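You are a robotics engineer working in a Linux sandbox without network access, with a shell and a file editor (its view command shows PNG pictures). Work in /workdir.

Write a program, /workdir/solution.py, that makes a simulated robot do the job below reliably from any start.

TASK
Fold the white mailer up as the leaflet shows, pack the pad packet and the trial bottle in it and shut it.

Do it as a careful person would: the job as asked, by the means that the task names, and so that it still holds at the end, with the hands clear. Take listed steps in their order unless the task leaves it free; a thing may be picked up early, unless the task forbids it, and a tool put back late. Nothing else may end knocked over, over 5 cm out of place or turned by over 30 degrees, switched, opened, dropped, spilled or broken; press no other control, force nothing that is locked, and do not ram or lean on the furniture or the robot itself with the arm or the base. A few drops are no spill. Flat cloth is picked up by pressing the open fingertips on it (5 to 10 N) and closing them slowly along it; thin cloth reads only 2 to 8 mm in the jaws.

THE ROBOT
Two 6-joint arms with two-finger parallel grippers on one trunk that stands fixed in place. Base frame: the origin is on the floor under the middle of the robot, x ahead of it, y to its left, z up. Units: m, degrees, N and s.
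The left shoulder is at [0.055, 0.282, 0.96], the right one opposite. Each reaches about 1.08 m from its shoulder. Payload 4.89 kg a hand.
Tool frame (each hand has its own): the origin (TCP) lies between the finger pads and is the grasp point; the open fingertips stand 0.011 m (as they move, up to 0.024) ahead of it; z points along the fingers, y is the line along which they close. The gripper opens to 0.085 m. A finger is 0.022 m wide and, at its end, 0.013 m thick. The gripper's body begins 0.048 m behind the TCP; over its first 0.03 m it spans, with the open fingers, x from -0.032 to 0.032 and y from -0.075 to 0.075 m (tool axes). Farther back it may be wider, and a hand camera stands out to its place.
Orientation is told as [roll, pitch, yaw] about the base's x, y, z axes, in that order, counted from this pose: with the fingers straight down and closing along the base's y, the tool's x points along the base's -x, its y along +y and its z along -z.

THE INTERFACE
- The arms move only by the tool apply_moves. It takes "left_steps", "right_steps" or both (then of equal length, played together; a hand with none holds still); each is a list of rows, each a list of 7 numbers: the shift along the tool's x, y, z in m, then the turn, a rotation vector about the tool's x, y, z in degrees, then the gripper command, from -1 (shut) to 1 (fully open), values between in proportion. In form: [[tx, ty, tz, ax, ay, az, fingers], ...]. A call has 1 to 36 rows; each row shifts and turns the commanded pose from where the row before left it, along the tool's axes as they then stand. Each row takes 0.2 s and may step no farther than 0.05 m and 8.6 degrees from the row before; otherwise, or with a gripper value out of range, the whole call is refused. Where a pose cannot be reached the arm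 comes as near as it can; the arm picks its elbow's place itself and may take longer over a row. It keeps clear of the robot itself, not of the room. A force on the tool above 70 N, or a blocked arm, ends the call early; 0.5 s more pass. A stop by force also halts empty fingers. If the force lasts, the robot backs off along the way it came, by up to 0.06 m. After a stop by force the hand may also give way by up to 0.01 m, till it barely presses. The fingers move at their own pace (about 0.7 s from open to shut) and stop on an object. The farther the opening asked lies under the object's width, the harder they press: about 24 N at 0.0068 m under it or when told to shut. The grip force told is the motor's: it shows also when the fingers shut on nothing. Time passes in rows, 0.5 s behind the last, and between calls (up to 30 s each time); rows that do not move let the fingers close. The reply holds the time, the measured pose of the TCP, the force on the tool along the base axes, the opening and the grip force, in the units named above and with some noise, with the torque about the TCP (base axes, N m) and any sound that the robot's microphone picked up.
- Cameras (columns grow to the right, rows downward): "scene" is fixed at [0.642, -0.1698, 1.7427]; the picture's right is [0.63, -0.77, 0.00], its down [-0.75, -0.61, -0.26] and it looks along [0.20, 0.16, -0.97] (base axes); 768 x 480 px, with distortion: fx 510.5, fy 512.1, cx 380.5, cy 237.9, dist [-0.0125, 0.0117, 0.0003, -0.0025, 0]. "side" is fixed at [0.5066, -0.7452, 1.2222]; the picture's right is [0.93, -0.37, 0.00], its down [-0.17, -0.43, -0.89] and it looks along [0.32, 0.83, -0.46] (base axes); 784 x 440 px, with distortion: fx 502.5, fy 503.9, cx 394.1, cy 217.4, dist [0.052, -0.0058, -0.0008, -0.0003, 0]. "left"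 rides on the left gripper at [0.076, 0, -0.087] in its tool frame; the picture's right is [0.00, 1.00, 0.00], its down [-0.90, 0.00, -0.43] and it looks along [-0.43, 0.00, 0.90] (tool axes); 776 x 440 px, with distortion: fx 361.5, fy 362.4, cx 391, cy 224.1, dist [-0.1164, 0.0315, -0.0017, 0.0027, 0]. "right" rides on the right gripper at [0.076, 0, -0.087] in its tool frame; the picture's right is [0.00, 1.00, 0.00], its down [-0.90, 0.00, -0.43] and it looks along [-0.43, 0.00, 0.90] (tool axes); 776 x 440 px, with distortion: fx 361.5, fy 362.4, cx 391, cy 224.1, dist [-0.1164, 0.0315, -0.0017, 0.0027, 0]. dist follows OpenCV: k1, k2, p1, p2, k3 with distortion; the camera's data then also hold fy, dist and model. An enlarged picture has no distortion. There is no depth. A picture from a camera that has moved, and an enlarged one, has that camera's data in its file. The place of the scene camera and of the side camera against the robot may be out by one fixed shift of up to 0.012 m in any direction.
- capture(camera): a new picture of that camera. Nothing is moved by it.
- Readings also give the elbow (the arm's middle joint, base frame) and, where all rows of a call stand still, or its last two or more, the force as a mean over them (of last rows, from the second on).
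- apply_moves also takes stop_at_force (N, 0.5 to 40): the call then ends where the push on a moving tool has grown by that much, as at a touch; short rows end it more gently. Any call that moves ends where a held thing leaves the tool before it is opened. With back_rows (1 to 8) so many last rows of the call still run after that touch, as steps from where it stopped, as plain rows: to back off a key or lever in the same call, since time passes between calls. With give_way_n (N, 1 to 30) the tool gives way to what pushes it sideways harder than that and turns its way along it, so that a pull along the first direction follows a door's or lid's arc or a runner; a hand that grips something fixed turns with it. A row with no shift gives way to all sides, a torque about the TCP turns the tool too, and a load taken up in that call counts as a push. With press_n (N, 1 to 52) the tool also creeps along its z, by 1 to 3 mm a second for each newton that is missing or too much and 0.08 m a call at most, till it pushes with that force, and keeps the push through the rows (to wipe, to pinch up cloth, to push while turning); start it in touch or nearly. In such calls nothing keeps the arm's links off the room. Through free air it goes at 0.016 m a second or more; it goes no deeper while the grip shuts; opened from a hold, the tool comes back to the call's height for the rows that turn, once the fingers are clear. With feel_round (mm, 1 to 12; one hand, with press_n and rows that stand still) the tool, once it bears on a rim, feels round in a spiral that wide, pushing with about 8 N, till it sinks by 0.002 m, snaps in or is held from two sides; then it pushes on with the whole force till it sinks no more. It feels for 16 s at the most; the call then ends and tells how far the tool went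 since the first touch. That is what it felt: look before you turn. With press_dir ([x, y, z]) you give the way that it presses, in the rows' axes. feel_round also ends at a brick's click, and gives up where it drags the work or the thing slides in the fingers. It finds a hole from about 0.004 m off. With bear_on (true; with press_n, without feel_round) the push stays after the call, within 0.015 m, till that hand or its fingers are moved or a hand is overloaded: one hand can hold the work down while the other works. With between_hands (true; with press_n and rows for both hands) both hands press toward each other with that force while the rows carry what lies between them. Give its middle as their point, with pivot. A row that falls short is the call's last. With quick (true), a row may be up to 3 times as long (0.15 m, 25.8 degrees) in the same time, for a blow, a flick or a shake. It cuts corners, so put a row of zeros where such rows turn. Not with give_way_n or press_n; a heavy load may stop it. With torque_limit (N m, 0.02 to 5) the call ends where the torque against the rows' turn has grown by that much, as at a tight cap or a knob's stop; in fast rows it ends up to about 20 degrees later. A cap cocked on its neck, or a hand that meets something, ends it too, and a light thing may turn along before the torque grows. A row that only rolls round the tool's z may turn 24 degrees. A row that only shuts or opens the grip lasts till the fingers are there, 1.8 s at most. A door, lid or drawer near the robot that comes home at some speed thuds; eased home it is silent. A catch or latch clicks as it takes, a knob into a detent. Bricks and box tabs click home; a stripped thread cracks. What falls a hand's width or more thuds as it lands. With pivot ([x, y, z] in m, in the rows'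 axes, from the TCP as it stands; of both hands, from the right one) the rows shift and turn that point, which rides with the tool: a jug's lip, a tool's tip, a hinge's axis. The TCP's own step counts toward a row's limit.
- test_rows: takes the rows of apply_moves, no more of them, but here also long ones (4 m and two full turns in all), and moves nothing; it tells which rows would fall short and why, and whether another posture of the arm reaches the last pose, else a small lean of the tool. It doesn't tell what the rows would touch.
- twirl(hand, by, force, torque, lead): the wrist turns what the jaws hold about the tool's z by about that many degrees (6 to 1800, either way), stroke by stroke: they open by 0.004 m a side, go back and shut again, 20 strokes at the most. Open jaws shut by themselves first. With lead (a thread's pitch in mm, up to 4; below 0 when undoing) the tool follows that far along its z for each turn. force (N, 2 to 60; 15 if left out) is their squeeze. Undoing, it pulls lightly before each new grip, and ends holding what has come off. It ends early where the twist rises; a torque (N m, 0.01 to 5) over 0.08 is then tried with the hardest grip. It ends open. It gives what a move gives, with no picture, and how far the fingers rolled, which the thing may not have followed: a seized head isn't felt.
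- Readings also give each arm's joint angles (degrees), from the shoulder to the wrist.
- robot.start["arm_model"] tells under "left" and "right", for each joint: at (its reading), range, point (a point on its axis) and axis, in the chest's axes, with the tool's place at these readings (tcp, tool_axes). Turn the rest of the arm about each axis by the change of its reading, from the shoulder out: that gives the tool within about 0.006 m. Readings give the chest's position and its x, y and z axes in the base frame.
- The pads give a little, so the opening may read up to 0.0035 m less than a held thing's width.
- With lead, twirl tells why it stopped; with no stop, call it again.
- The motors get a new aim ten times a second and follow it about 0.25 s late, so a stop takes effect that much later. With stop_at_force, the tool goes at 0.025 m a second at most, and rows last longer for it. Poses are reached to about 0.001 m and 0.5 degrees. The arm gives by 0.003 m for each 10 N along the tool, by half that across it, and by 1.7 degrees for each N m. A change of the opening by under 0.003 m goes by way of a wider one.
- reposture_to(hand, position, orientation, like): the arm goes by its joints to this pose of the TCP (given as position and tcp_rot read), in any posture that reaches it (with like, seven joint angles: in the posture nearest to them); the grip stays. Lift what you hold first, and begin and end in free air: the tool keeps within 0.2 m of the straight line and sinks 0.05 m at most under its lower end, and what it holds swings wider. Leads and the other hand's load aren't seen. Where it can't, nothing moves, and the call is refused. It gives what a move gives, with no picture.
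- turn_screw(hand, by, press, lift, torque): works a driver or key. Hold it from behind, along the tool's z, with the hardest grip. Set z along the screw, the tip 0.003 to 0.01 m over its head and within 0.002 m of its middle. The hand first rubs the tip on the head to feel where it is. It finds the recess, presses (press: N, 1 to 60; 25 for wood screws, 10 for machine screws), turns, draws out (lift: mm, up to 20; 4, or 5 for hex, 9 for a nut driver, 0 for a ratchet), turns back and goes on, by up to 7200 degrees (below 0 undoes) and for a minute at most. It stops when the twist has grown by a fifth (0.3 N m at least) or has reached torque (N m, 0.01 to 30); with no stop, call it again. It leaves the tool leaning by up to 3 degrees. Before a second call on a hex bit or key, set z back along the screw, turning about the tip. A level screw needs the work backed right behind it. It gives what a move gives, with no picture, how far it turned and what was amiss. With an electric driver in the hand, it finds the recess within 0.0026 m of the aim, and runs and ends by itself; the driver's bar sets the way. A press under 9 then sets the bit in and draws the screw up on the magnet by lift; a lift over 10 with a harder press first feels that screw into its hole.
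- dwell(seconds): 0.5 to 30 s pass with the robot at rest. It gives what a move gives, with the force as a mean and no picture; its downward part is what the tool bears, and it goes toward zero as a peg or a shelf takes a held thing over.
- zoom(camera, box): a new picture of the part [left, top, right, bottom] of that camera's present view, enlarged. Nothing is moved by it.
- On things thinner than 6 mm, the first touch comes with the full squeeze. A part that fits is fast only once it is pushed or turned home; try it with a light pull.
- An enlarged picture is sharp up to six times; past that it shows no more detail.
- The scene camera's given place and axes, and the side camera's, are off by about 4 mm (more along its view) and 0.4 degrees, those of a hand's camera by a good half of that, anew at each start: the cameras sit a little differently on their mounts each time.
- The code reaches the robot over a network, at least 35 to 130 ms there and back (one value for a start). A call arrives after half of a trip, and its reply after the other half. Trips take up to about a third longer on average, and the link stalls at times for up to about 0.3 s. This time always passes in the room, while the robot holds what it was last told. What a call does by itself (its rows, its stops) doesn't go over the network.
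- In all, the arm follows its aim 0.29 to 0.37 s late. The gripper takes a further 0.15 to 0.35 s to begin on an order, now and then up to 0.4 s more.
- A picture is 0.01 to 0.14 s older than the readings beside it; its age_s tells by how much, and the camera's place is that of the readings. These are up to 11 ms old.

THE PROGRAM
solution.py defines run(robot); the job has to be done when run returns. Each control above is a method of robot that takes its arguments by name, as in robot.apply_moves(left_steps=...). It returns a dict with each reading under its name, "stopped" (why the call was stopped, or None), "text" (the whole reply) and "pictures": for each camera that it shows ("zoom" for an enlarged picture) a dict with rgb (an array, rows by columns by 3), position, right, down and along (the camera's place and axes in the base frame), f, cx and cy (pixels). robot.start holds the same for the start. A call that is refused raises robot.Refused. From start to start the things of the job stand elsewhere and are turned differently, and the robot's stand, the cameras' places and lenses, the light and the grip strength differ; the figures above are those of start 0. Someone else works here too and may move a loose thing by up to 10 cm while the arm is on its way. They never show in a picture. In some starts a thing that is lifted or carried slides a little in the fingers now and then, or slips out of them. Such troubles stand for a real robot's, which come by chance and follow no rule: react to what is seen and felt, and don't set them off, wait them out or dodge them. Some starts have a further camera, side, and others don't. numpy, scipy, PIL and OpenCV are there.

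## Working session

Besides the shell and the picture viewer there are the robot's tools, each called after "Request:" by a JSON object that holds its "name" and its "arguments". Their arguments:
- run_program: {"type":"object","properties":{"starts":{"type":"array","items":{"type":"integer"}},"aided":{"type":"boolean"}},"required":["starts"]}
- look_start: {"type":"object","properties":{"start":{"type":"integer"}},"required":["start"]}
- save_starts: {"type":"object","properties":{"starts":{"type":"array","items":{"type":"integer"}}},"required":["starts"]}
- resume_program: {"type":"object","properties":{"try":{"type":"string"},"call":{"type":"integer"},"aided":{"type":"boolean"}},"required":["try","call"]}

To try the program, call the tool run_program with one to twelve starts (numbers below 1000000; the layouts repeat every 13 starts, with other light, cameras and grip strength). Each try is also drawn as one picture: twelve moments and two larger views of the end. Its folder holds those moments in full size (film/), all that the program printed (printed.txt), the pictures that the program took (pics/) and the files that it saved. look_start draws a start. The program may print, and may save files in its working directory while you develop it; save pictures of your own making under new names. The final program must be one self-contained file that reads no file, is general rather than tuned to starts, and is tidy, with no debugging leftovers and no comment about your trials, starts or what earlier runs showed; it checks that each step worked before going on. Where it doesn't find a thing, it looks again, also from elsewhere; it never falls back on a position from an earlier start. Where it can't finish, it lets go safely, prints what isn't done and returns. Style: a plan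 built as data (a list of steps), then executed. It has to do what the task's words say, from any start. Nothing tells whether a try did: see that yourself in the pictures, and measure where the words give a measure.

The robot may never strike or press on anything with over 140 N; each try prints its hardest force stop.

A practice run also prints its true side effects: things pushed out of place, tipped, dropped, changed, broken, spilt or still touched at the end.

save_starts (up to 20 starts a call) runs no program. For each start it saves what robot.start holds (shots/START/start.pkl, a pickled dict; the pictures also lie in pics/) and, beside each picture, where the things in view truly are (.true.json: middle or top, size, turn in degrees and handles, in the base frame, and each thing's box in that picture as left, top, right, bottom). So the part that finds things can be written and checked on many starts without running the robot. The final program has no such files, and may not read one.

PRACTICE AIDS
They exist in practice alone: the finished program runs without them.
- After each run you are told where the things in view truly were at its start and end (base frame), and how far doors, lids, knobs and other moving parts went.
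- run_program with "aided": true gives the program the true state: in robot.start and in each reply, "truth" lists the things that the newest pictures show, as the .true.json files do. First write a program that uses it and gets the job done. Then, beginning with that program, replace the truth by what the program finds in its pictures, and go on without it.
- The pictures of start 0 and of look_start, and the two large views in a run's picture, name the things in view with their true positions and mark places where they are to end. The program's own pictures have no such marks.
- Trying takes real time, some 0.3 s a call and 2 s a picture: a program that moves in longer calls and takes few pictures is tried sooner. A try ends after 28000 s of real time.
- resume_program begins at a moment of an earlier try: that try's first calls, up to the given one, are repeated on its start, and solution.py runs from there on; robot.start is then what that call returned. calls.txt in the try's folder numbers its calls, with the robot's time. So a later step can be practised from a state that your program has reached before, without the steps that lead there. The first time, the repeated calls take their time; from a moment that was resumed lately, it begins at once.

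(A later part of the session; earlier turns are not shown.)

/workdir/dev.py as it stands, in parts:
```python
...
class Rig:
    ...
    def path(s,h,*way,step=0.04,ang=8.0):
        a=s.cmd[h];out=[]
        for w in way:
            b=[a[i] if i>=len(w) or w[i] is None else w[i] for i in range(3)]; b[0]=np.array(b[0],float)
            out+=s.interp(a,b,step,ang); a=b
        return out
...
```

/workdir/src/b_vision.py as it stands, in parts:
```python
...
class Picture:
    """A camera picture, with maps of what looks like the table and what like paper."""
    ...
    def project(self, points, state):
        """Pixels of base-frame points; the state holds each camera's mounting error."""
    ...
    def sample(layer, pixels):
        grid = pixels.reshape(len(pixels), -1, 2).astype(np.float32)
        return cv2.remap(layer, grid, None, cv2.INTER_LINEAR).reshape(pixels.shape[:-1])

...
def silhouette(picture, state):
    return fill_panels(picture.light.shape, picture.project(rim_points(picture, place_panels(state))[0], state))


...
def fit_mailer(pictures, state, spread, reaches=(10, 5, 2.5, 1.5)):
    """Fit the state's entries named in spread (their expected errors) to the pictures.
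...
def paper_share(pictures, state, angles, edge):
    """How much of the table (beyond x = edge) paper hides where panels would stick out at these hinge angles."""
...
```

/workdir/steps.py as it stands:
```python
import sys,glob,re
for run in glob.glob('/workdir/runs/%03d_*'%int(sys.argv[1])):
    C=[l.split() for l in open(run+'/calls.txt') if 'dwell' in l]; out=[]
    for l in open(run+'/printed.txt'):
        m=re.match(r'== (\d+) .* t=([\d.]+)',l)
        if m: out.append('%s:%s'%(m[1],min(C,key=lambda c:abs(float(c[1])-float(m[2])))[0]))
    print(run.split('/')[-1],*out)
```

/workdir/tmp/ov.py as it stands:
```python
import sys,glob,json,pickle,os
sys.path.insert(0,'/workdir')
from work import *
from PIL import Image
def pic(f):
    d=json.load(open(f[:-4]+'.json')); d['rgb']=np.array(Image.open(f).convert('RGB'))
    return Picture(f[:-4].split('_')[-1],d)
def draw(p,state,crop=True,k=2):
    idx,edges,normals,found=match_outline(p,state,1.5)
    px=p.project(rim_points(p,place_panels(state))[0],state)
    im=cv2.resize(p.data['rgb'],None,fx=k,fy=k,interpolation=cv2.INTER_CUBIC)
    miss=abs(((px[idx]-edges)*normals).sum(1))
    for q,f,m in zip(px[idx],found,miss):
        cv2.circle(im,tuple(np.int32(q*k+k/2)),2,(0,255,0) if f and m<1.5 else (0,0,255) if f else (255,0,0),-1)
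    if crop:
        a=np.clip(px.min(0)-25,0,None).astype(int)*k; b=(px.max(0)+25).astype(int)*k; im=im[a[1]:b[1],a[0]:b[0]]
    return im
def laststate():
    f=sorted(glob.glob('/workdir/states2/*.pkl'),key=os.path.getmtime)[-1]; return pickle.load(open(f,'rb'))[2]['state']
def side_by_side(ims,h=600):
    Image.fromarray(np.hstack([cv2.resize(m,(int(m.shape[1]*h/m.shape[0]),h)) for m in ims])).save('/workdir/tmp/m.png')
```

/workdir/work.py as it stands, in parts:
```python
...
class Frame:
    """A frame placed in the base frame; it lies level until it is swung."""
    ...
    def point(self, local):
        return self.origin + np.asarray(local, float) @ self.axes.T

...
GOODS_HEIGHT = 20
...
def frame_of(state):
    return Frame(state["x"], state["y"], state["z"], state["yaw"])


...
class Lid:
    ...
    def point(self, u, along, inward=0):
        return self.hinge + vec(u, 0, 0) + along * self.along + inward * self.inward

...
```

```bash
cd /workdir; cut -c1-230 runs/055_start10/printed.txt | sed -n '/== 5/,$p'
```

```text
== 5 raise the front and back walls  call 91 t=129.6 real=239 drift [ 0.2 -0.4 -0.5] [1.5 1.6 0.9] w 85.0 2.0
   fit #109 q=0.71 [757.7   1.1 740.1 -89.2] {'back wall': 67} err [-0.1 -0.3 -0.2] tilt 1 | Bw=68 Fw=89
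== 6 fold the left back ear in  call 110 t=193.5 real=363 drift [0.5 0.1 0.2] [0.7 1.2 0.9] w 85.2 2.0
   fit #117 q=0.72 [758.1   0.8 740.1 -89.2] {'back wall': 78} err [ 0.2 -0.9 -0.2] tilt 0 | Bw=79 Fw=89 LBe=83
   share 0.00 left back ear
== 7 fold the left front ear in  call 118 t=212.3 real=413 drift [-0.4  1.5  0.4] [0.9 1.5 0.6] w 85.2 2.0
   fit #124 q=0.68 [758.3   1.  740.1 -89.2] {'back wall': 77} err [-0.  -0.7 -0.2] tilt 1 | Bw=77 Fw=89 LBe=82 LFe=85
   share 0.00 left front ear
== 8 draw the box to the table's edge  call 125 t=229.1 real=461 drift [-0.  -0.   0.1] [0.7 1.6 0.6] w 85.1 2.0
== 9 fold and lock the left side wall  call 127 t=233.0 real=470 drift [-0.1 -0.   0.1] [0.3 1.8 0.9] w 85.1 2.0
   fit #130 q=0.61 [704.3   1.1 740.1 -89.2] {'back wall': 77} err [-0.1  0.3 -0.2] tilt 1 | Bw=77 Fw=89 LBe=82 LFe=85
   stop 144 stopped in row 3 (left hand): the held thing left the tool; the commanded pose is now the measured one
   heard 148 click, click
   fit #155 q=0.60 [704.    1.2 740.1 -89.1] {'back wall': 85} err [-0.2  0.  -0.1] tilt 2 | Bw=86 Fw=88 LBe=82 LFe=90 Liw=92 Lwt=88
   share 0.00 left outer wall
== 10 change hands  call 156 t=291.1 real=627 drift [ 0.4  0.2 -0.6] [0.5 1.3 3. ] w 85.1 2.0
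   fit #165 q=0.65 [704.1   3.2 740.1 -88.9] {'back wall': 86} err [-1.2 -0.9  0.1] tilt 1 | Bw=86 Fw=89 LBe=90 LFe=90 Liw=91 Low=90 Lwt=88
== 11 fold the right back ear in  call 166 t=305.4 real=660 drift [ 0.1  0.3 -0.2] [-0.  -0.3  1.8] w 2.0 85.1
   fit #173 q=0.62 [704.3   3.4 740.1 -89. ] {'back wall': 85} err [-1.4  0.3  0. ] tilt 1 | Bw=86 Fw=89 LBe=90 LFe=90 Liw=91 Low=90 Lwt=88 RBe=84
   share 0.00 right back ear
== 12 fold the right front ear in  call 174 t=324.3 real=709 drift [-0.3  0.4  0.1] [0.8 0.2 3.1] w 2.0 84.9
   fit #180 q=0.63 [703.9   3.3 740.1 -89. ] {'back wall': 86} err [-1.3 -0.1  0. ] tilt 1 | Bw=86 Fw=89 LBe=90 LFe=90 Liw=91 Low=90 Lwt=88 RBe=84 RFe=83
   share 0.00 right front ear
== 13 fold and lock the right side wall  call 181 t=341.0 real=746 drift [ 0.2  0.1 -0.5] [ 0.3 -0.1  2.7] w 2.0 85.3
   fit #184 q=0.62 [703.8   3.2 740.1 -88.9] {'back wall': 86} err [-1.2 -0.1  0.1] tilt 1 | Bw=86 Fw=89 LBe=90 LFe=90 Liw=91 Low=90 Lwt=88 RBe=84 RFe=83
   fit #208 q=0.46 [705.4   2.8 740.1 -89.1] {'back wall': 89} err [-0.8  0.4 -0.1] tilt 1 | Bw=89 Fw=88 LBe=90 LFe=90 Liw=91 Low=90 Lwt=88 RBe=84 RFe=90 Riw=95 Rwt=84
   share 0.00 right outer wall
   heard 225 click, click
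   fit #232 q=0.48 [705.3   2.4 740.1 -89.4] {'back wall': 89} err [-0.4 -0.7 -0.4] tilt 1 | Bw=89 Fw=88 LBe=90 LFe=90 Liw=91 Low=90 Lwt=88 RBe=84 RFe=90 Riw=92 Rwt=88
   share 0.00 right outer wall
== 14 slide the box onto the table  call 233 t=452.8 real=1056 drift [0.5 1.2 0.6] [-1.3 -0.1  1.1] w 2.0 85.3
== 15 let go of the box  call 235 t=457.5 real=1068 drift [ 0.5 -0.   0.9] [-1.3  0.   1.1] w 2.0 85.3
== 16 pack the pad packet  call 239 t=464.1 real=1076 drift [ 0.7  1.2 -0.6] [-1.1 -0.6  1.2] w 29.9 85.3
   fit #244 q=0.89 [784.8   2.6 740.1 -89.4] {'back wall': 89} err [-0.6 -1.2  0.6] tilt 0 | Bw=89 Fw=88 LBe=90 LFe=90 Liw=91 Low=90 Lwt=88 RBe=84 RFe=90 Riw=92 Rwt=88
   saw scene pad packet [915.8 399.8] [-1.2 -0.2] 0.0
   saw scene trial bottle [ 799.7 -430.9] [0.2 0.9] 1.0
   saw left pad packet [916.1 400. ] [-0.9 -0. ] 0.0
   fit #255 q=0.75 [784.6   2.6 740.1 -89.5] {'back wall': 89} err [-0.6 -1.3  0.5] tilt 0 | Bw=89 Fw=88 LBe=90 LFe=90 Liw=91 Low=90 Lwt=88 RBe=84 RFe=90 Riw=92 Row=90 Rwt=88
== 17 pack the trial bottle  call 261 t=499.1 real=1133 drift [ 0.2  0.5 -0.1] [ 0.8 -1.2  1.8] w 55.5 85.3
   fit #266 q=0.88 [784.9   2.4 740.1 -89.4] {'back wall': 89} err [-0.5 -1.1  0.6] tilt 0 | Bw=89 Fw=88 LBe=90 LFe=90 Liw=91 Low=90 Lwt=88 RBe=84 RFe=90 Riw=92 Row=90 Rwt=88
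   saw scene trial bottle [ 799.7 -430.9] [0.2 0.9] 1.0
   saw right trial bottle [ 799.9 -429.1] [ 0.1 -0.9] 1.0
   fit #277 q=0.74 [785.2   1.9 740.1 -89.4] {'back wall': 89} err [ 0.1 -0.8  0.6] tilt 0 | Bw=89 Fw=88 LBe=90 LFe=90 Liw=91 Low=90 Lwt=88 RBe=90 RFe=90 Riw=92 Row=90 Rwt=88
   stop 279 stopped in row 15 (right hand): the force on the tool changed by as much as was asked; the commanded pose now 
== 18 take hold of the lid  call 283 t=533.3 real=1188 drift [0.4 1.3 0. ] [ 0.2  0.4 -1. ] w 85.3 45.9
  .285 L760 ('l', array([-0.,  0.,  1.]), 85.3) ('r', array([-1., -0., -0.]), 84.9) [-0.1  0.8  0.9] -0.6 0 LBe=90 LFe=90 Liw=91 Low=90 Lwt=88 Riw=92 Row=90 Rwt=88
   fit #288 q=0.69 [784.9   2.5 740.1 -89.5] {'back wall': 89} err [-0.5 -1.1  0.5] tilt 0 | LBe=90 LFe=90 Liw=91 Low=90 Lwt=88 RFe=90 Riw=92 Row=90 Rwt=88
  .290 L1166 ('l', array([0., 1., 0.]), 30.1) [0.5 1.1 0.9] -0.5 0 Bw=89 Fw=88 LBe=90 LFe=90 Liw=91 Low=90 Lwt=88 Rwt=88
  .292 L1167 ('l', array([-1., -0.,  1.]), 30.1) [0.5 1.1 0.9] -0.5 0 Bw=89 Fw=88 LBe=90 LFe=90 Liw=91 Low=90 Lwt=88 RFe=90 Riw=92 Rwt=88
  .294 L1168 ('l', array([ 0.,  0., -1.]), 7.0) [1.6 2.  0.9] 0.5 0 Bw=89 Fw=88 LBe=90 LFe=90 Liw=92 Low=90 Lwt=89 RFe=90 Rwt=88
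  .296 L1170 ('r', array([ 0., -0.,  0.]), 0.0) [1.6 2.  0.9] 0.5 0 Bw=89 Fw=88 LBe=90 LFe=90 Liw=92 Low=90 Lwt=89 RFe=90 Rwt=88
  .298 L1171 ('r', array([-0., -0.,  1.]), 0.0) [1.6 2.  0.9] 0.5 0 Bw=89 Fw=88 LBe=90 LFe=90 Liw=92 Low=90 Lwt=89 Rlidwg=58 Row=90 Rwt=88
  .300 L1172 ('r', array([-0., -0.,  0.]), 36.1) [1.6 2.  0.9] 0.5 0 Bw=89 Fw=88 LBe=90 LFe=90 Liw=92 Low=90 Lwt=89 Rlidwg=58 Rwt=88
  .302 L1173 ('r', array([ 1., -0.,  2.]), 36.7) [1.6 2.  0.9] 0.5 0 Fw=88 LBe=90 LFe=90 Liw=92 Low=90 Lwt=89 lid=4 RBe=90 Rlidwg=127 Rwt=88
  .304 L1174 ('r', array([ 1., -0.,  2.]), 5.8) [1.5 1.  0.9] -0.5 0 Fw=88 LBe=90 LFe=90 Liw=92 Low=90 Lwt=89 lid=3 RBe=90 Rlidwg=172 Rwt=88
  .306 L1175 ('r', array([2., 1., 2.]), 5.8) [1.5 1.  0.9] -0.5 0 Fw=88 LBe=90 LFe=90 Liw=92 Low=90 Lwt=89 lid=3 RBe=90 Rlidwg=172 Rwt=88
  .308 L1144 ('l', array([-0.,  0., -1.]), 30.3) [1.5 1.  0.9] -0.5 0 Fw=88 LBe=90 LFe=90 Liw=92 Low=90 Lwt=89 lid=3 RBe=90 Rlidwg=172 Rwt=88
  .310 L1147 ('l', array([ 1., -0., -0.]), 30.3) [1.5 1.  0.9] -0.5 0 Fw=88 LBe=90 LFe=90 Liw=92 Low=90 Lwt=89 lid=3 RBe=90 Rlidwg=172 Rwt=88
  .312 L1150 ('l', array([ 0., -0.,  0.]), 30.3) [1.5 1.  0.9] -0.5 0 Bw=89 Fw=88 Lwt=88 lid=3 RBe=90 RFe=90 Riw=92 Rlidwg=172 Row=90 Rwt=88
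== 19 tuck the wings in  call 313 t=581.0 real=1312 drift [1.3 0.2 0.6] [ 0.8 -0.5  0.8] w 30.3 5.8
  .315 L1189 ('l', array([ 1., -0.,  0.]), 0.0) [0.5 0.1 0.9] -0.5 0 Bw=89 Fw=88 Lwt=88 lid=2 RBe=90 RFe=90 Riw=92 Rlidwg=172 Row=90 Rwt=88
  .317 L1190 ('l', array([-3.,  1., -0.]), 0.0) [ 4.5 -5.   0.9] 3.5 0 LBe=90 Liw=92 Llidwg=104 Low=90 Lwt=88 RBe=90 Riw=92 Rlidwg=172 Row=90 Rwt=88
  .319 L1181 ('l', array([-1.,  0., -0.]), 0.0) ('r', array([2., 1., 2.]), 5.8) [ 1.5 -2.   0.9] 1.5 0 LBe=90 LFe=90 Liw=92 Llidwg=102 Low=90 Lwt=88 lid=44 RBe=90 Riw=92 Rlidwg=172 Row=90 Rwt=88
  .321 L1193 ('l', array([-0.,  0., -1.]), 0.0) [ 1.5 -2.   0.9] 1.5 0 Bw=89 Fw=88 Llidwg=88 Lwt=88 lid=45 RBe=90 RFe=90 Riw=92 Rlidwg=172 Row=90 Rwt=88
== 20 tuck the flap in  call 322 t=597.3 real=1363 drift [0.4 1.6 1.1] [ 0.8 -0.7  1.7] w 0.0 5.8
  .324 L1199 ('l', array([-0.,  0., -0.]), 0.0) [ 1.5 -2.   0.9] 1.5 0 Bw=89 Fw=88 Llidwg=88 Lwt=88 lid=45 RBe=90 RFe=90 Riw=92 Rlidwg=172 Row=90 Rwt=88
  .326 L1200 ('l', array([-0., -1.,  3.]), 0.0) [1.6 3.  0.9] -1.5 0 Bw=89 Fw=88 Llidwg=88 Lwt=88 lid=46 RBe=90 RFe=90 Riw=92 Rlidwg=172 Row=90 Rwt=88 tuck=120
  .328 L1181 ('l', array([ 0., -2.,  0.]), 0.0) ('r', array([1., 2., 2.]), 5.8) [1.6 4.  0.9] -3.5 0 Fw=88 LFe=90 Llidwg=88 Lwt=88 lid=63 RBe=90 RFe=90 Riw=92 Rlidwg=172 Row=90 Rwt=88 tuck=118
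  .330 L1203 ('l', array([-1., -0.,  0.]), 0.0) [1.6 4.  0.9] -3.5 0 Bw=89 Fw=88 Llidwg=88 Lwt=88 lid=63 RBe=90 RFe=90 Riw=92 Rlidwg=172 Row=90 Rwt=88 tuck=103
== 21 press the lid shut  call 331 t=614.8 real=1415 drift [0.3 1.5 1.4] [ 0.7 -0.4  2.3] w 0.0 5.8
  .333 L1208 ('l', array([-1.,  1.,  0.]), 0.0) [1.6 3.  0.9] -3.5 0 Bw=90 Fw=88 Llidwg=88 Lwt=88 lid=63 RBe=90 RFe=90 Riw=92 Rlidwg=172 Row=90 Rwt=88 tuck=103
  .335 L1209 ('l', array([-0.,  0.,  3.]), 0.0) [1.6 3.  0.9] -3.5 0 Bw=90 Fw=88 Llidwg=88 Lwt=88 lid=63 RBe=90 RFe=90 Riw=92 Rlidwg=172 Row=90 Rwt=88 tuck=103
  .337 L1211 ('r', array([-0.,  0.,  1.]), 11.0) [5.5 0.  0.9] -3.5 0 Bw=90 Fw=88 Llidwg=88 Lwt=88 lid=64 RBe=90 RFe=90 Riw=92 Rlidwg=103 Row=90 Rwt=88 tuck=103
  .339 L1212 ('r', array([0., 0., 1.]), 11.0) [5.5 0.  0.9] -3.5 0 Bw=90 Fw=88 LBe=90 LFe=90 Liw=92 Llidwg=88 Low=90 Lwt=88 lid=64 Rlidwg=103 Rwt=88 tuck=103
  .341 L1213 ('l', array([-1., -1.,  4.]), 0.0) [ 4.5 -2.   0.9] -3.5 0 Bw=90 Fw=88 LFe=90 Liw=92 Llidwg=89 Low=90 Lwt=88 lid=93 Riw=92 Rlidwg=103 Rwt=88 tuck=87
  .343 L1214 ('l', array([ 0., -0.,  0.]), 0.0) [ 4.5 -2.   0.9] -3.5 0 Fw=88 Liw=92 Llidwg=89 Lwt=88 lid=93 RBe=90 RFe=90 Riw=92 Rlidwg=103 Row=90 Rwt=88 tuck=87
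  .345 L760 ('l', array([-0.,  0.,  0.]), 85.2) ('r', array([ 0., -0., -1.]), 85.3) [ 4.5 -2.   0.9] -3.5 0 LBe=90 LFe=90 Liw=92 Llidwg=89 Low=90 Lwt=88 RBe=90 RFe=90 Riw=92 Rlidwg=103 Row=90 Rwt=88
   fit #348 q=0.61 [785.1  -1.9 740.1 -92.4] {'back wall': 90, 'lid': 119} err [-0.2  2.1  0.6] tilt 0 | LBe=90 LFe=90 Liw=92 Llidwg=89 Low=90 Lwt=88 RBe=90 RFe=90 Riw=92 Rlidwg=103 Row=90 Rwt=88
== 22 square the box up  call 349 t=636.3 real=1475 drift [-0.4  1.1 -0.3] [ 1.  -0.2  0.9] w 85.2 85.3
  .351 L1226 ('l', array([-0.,  0.,  1.]), 0.0) ('r', array([-1.,  0., -0.]), 0.2) [ 0.2 -2.1  0.9] -0.6 0 Bw=90 Fw=88 LFe=90 Liw=92 Llidwg=89 Lwt=88 lid=93 RBe=90 RFe=90 Rlidwg=103 Rwt=88 tuck=87
  .353 L1228 ('l', array([ 1., -0.,  0.]), 0.0) ('r', array([-0.,  0.,  0.]), 0.2) [0.9 4.  0.9] -1.6 0 Bw=90 Fw=88 LFe=90 Liw=92 Llidwg=89 Lwt=88 lid=93 RBe=90 Riw=92 Rlidwg=103 Rwt=88 tuck=87
  .355 L1229 ('r', array([-1.,  8., -0.]), 0.2) [2.1 0.  0.9] -1.6 0 Bw=91 Fw=89 LFe=90 Liw=92 Llidwg=89 Lwt=88 lid=91 RBe=90 Riw=92 Rlidwg=103 Rwt=88 tuck=89
  .357 L1230 ('l', array([-0.,  0., -0.]), 0.0) ('r', array([1., 1., 1.]), 0.2) [ 1.1 -0.   0.9] -1.6 0 Fw=89 LFe=90 Liw=92 Llidwg=89 Low=90 Lwt=88 lid=91 RBe=90 Riw=92 Rlidwg=103 Row=90 Rwt=88
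  .359 L760 ('l', array([ 1., -0.,  0.]), 85.5) ('r', array([-0., -1., -0.]), 85.3) [ 1.1 -0.   0.9] -1.6 0 LBe=90 LFe=90 Liw=92 Llidwg=89 Low=90 Lwt=88 RBe=90 RFe=90 Riw=92 Rlidwg=103 Row=90 Rwt=88
   fit #362 q=0.73 [785.1  -2.7 740.1 -94. ] {'back wall': 91, 'lid': 87} err [-0.4  0.1  0. ] tilt 0 | LBe=90 LFe=90 Liw=92 Llidwg=89 Low=90 Lwt=88 RBe=90 RFe=90 Riw=92 Rlidwg=103 Row=90 Rwt=88
== 23 take the hands away  call 363 t=652.9 real=1514 drift [-0.2  0.9 -0.3] [ 1.4 -0.8  0.4] w 85.5 85.3
END LBe=90 LFe=90 Liw=92 Llidwg=89 Low=90 Lwt=88 RBe=90 RFe=90 Riw=92 Rlidwg=103 Row=90 Rwt=88 {'pad packet': array([-33.9,   2.5,  10.9]), 'trial bottle': array([39.3,  2.6, 11.9])}
```

View /workdir/runs/055_start10/film.png

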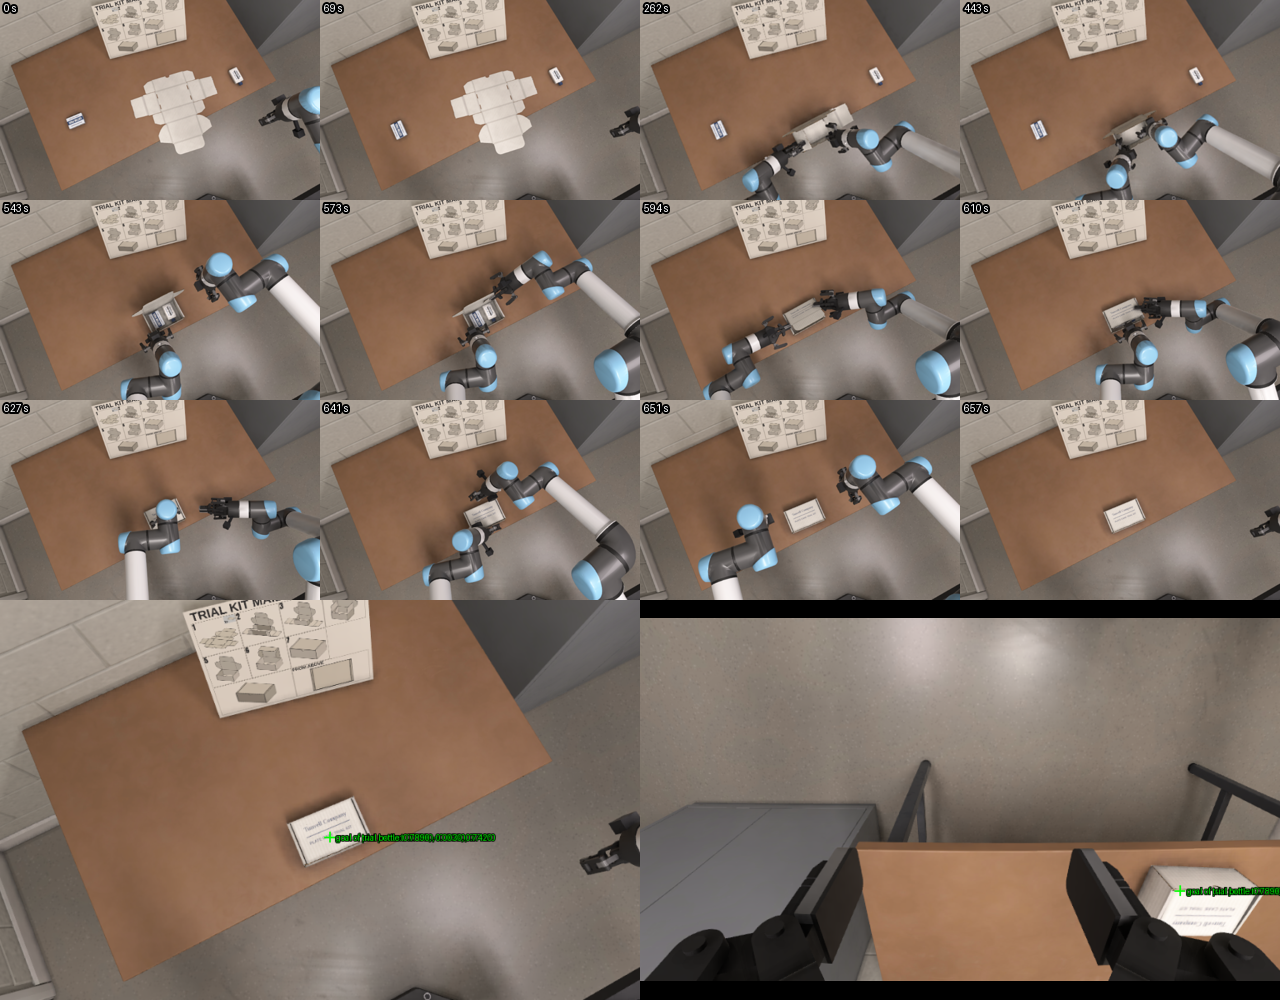

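```bash
cd /workdir
python3 steps.py 55; cat > tmp/fitsload.py <<'E'
import sys,glob,pickle,os
sys.path.insert(0,'/workdir'); sys.path.insert(0,'/workdir/tmp')
from ov import *
def load(f):
    pics,state,spread,yaws,T,bench=pickle.load(open(f,'rb'))
    return [Picture(c,d) for c,d in pics],state,spread,yaws,T,bench and Frame(*bench[1:])
FILES=sorted(glob.glob('/workdir/fits/*.pkl'))
E
cat > tmp/a.py <<'E'
from fitsload import *
out=[]
for f in FILES[-60:]:
    pics,state,spread,yaws,T,bench=pickle.load(open(f,'rb'))
    if state.get('left outer wall')==90 and state['x']<620: last=f
pics,state,spread,yaws,T,bench=load(last)
state,q=fit_mailer(pics,state,spread); print(q)
sp=dict(zip(['left outer wall','left wall top','left inner wall'],(50,35,60)))
rows=[]
for p in pics:
    extra=silhouette(p,{**state,**sp})>cv2.dilate(silhouette(p,state),np.ones((7,7)))
    print(p.camera,extra.sum(),paper_share([p],state,sp,bench.origin[0]-64))
    im=draw(p,state,False,1).copy(); im[extra,1]=255
    rows.append(np.hstack([im[:440,:768],np.dstack([p.paper,p.brown,p.paper*0])[:440,:768]*255]).astype(np.uint8))
Image.fromarray(np.vstack(rows)).save('/workdir/tmp/m.png')
E
cd tmp; python3 a.py
```

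```text
055_start10 0:1 1:6 2:24 3:45 4:51 5:91 6:110 7:118 8:125 9:127 10:156 11:166 12:174 13:181 14:233 15:235 16:239 17:261 18:283 19:313 20:322 21:331 22:349 23:363
055_start4 0:1 1:6 2:24 3:45 4:66 5:90 6:107 7:115 8:122 9:124
0.31313131313131315
scene 709 1.0
left 1641 0.0
```

View /workdir/tmp/m.png

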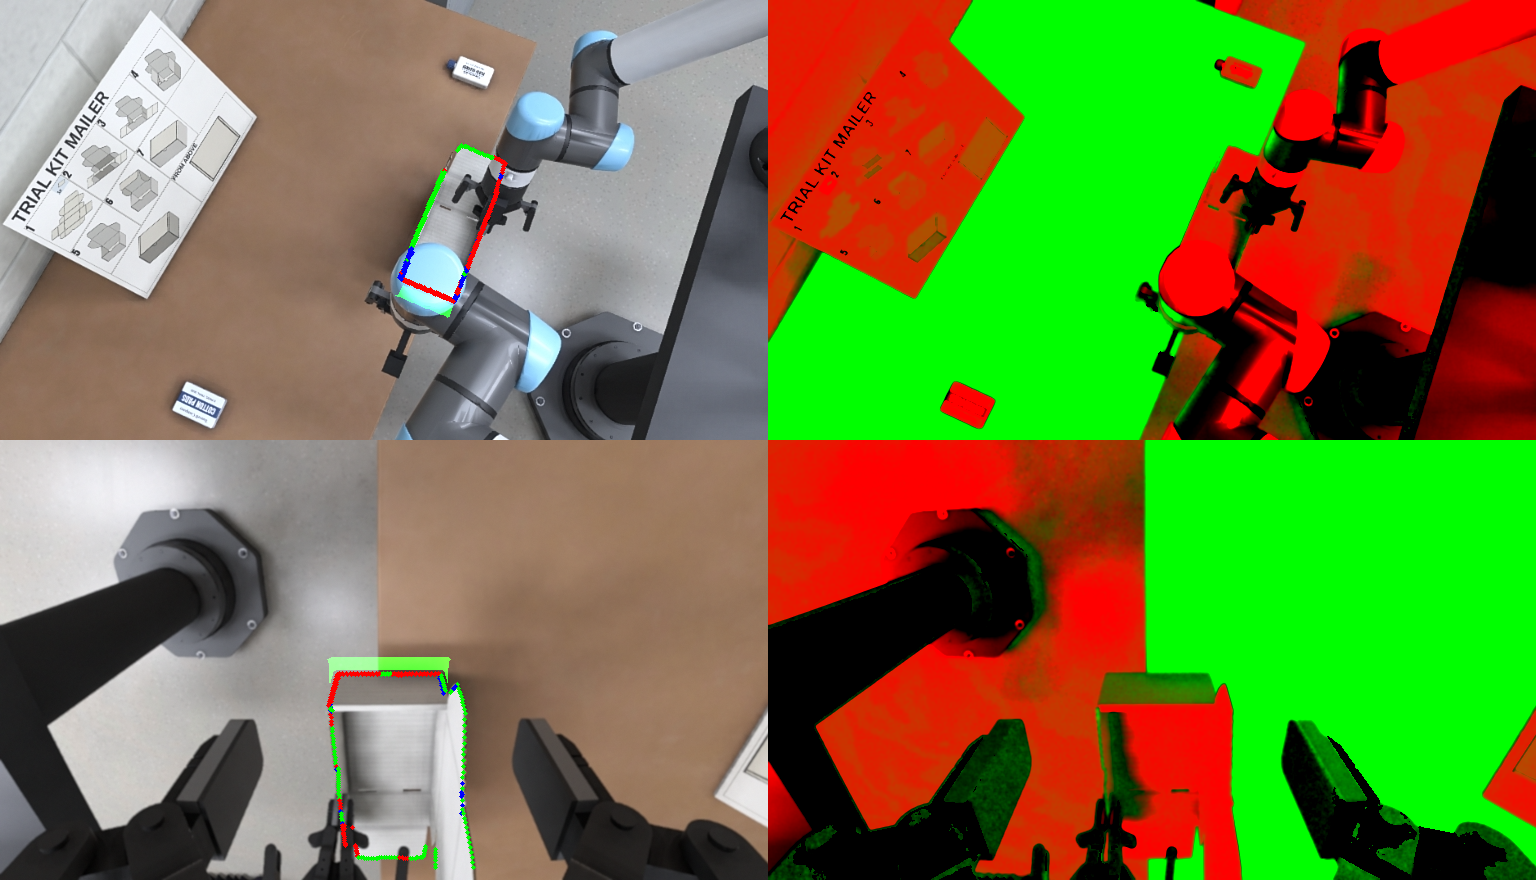

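```bash
cd /workdir; ls runs/055_start10/pics/*.png | tail -52 | xargs -n1 basename | tr '\n' ' '; python3 - <<'E'
import glob
from PIL import Image
fs=sorted(glob.glob('/workdir/runs/055_start10/pics/*.png'))
L=[f for f in fs if 'left' in f][-3:]; R=[f for f in fs if 'right' in f][-4:-1]
L=[f for f in fs if 'left' in f][-4:-1]
W=Image.new('RGB',(776*3,880))
for i,f in enumerate(L+R): W.paste(Image.open(f),(776*(i%3),440*(i//3)))
W.resize((1940,733),Image.LANCZOS).save('/workdir/tmp/m.png'); print(L,R)
E
```

```text
292_left.png 293_right.png 294_scene.png 295_scene.png 297_right.png 304_scene.png 305_left.png 313_scene.png 314_scene.png 315_left.png 316_right.png 318_scene.png 320_scene.png 322_scene.png 324_scene.png 326_scene.png 328_scene.png 330_scene.png 332_scene.png 334_scene.png 336_scene.png 338_scene.png 340_scene.png 343_scene.png 345_scene.png 347_scene.png 349_scene.png 352_scene.png 354_scene.png 356_scene.png 358_scene.png 361_scene.png 363_scene.png 365_scene.png 367_scene.png 369_scene.png 371_scene.png 373_scene.png 374_scene.png 375_left.png 376_right.png 379_scene.png 381_scene.png 383_scene.png 385_scene.png 387_scene.png 388_scene.png 389_left.png 390_right.png 393_scene.png 394_left.png 395_right.png ['/workdir/runs/055_start10/pics/315_left.png', '/workdir/runs/055_start10/pics/375_left.png', '/workdir/runs/055_start10/pics/389_left.png'] ['/workdir/runs/055_start10/pics/316_right.png', '/workdir/runs/055_start10/pics/376_right.png', '/workdir/runs/055_start10/pics/390_right.png']
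```

View /workdir/tmp/m.png

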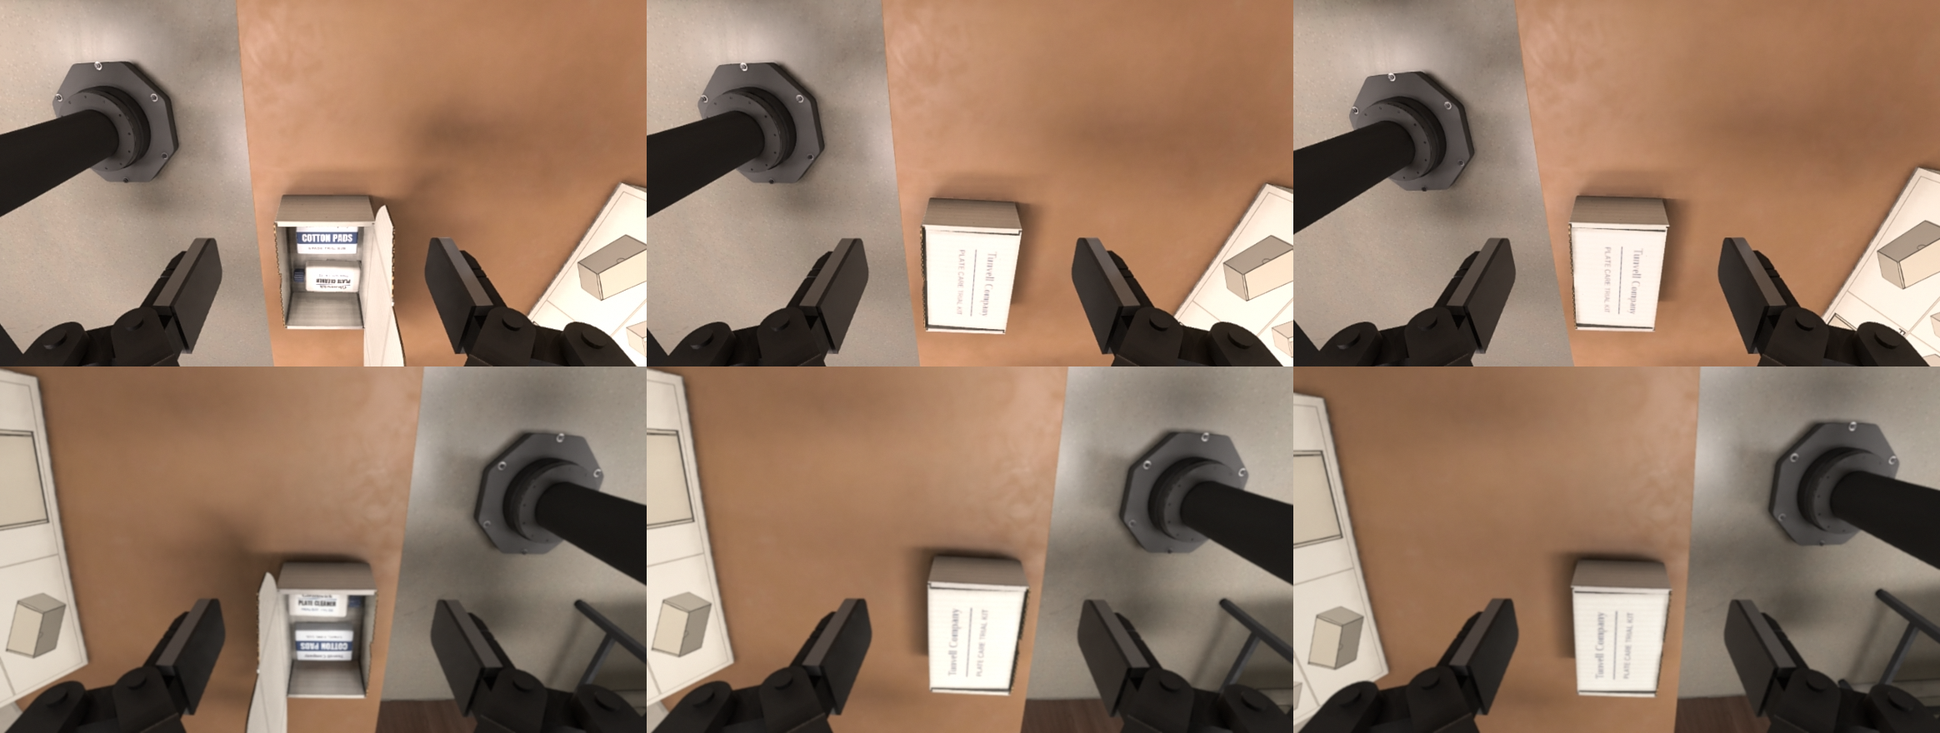

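```bash
cd /workdir; cat > tmp/a.py <<'E'
from fitsload import *
def detail(picture,state,s):
    spots=frame_of(state).point([(s*u,v,GOODS_HEIGHT) for u in range(12,62,2) for v in range(-36,37,2)])
    fine=abs(picture.light/cv2.GaussianBlur(picture.light,(0,0),4)-1)
    return picture.sample(fine,picture.project(spots,state)).mean()
for f in FILES:
    pics,state,spread,yaws,T,bench=pickle.load(open(f,'rb'))
    if state.get('right outer wall')==90 and len(pics)>1:
        pics,state,spread,yaws,T,bench=load(f)
        state,q=fit_mailer(pics,state,spread)
        print(f[-20:],round(q,2),round(state['x']),state.get('lid'),[(p.camera,[round(float(detail(p,state,s)),3) for s in(-1,1)]) for p in pics])
E
cd tmp; python3 a.py
```

```text
797863037.282506.pkl 0.5 607 None [('scene', [0.021, 0.021]), ('right', [0.028, 0.026])]
797863071.423040.pkl 0.59 682 None [('scene', [0.022, 0.02]), ('left', [0.053, 0.024]), ('right', [0.024, 0.026])]
797863123.352934.pkl 0.17 681 None [('scene', [0.181, 0.018]), ('left', [0.177, 0.011]), ('right', [0.03, 0.011])]
797863161.275834.pkl 0.64 672 None [('scene', [0.022, 0.145]), ('left', [0.045, 0.139]), ('right', [0.023, 0.106])]
797865164.821190.pkl 0.46 705 None [('scene', [0.058, 0.019]), ('right', [0.021, 0.033])]
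797865318.545867.pkl 0.48 705 None [('scene', [0.06, 0.019]), ('right', [0.023, 0.035])]
797865382.520396.pkl 0.75 785 None [('scene', [0.019, 0.02]), ('right', [0.03, 0.031])]
797865437.974785.pkl 0.74 785 None [('scene', [0.17, 0.024]), ('left', [0.119, 0.022])]
797865465.871367.pkl 0.69 785 None [('scene', [0.173, 0.168]), ('left', [0.129, 0.127]), ('right', [0.13, 0.097])]
797865740.604703.pkl 0.61 785 118.56163749278775 [('scene', [0.039, 0.042]), ('left', [0.063, 0.024]), ('right', [0.027, 0.048])]
797865779.393870.pkl 0.73 785 86.9459717385276 [('scene', [0.039, 0.042]), ('left', [0.06, 0.025]), ('right', [0.027, 0.046])]
```

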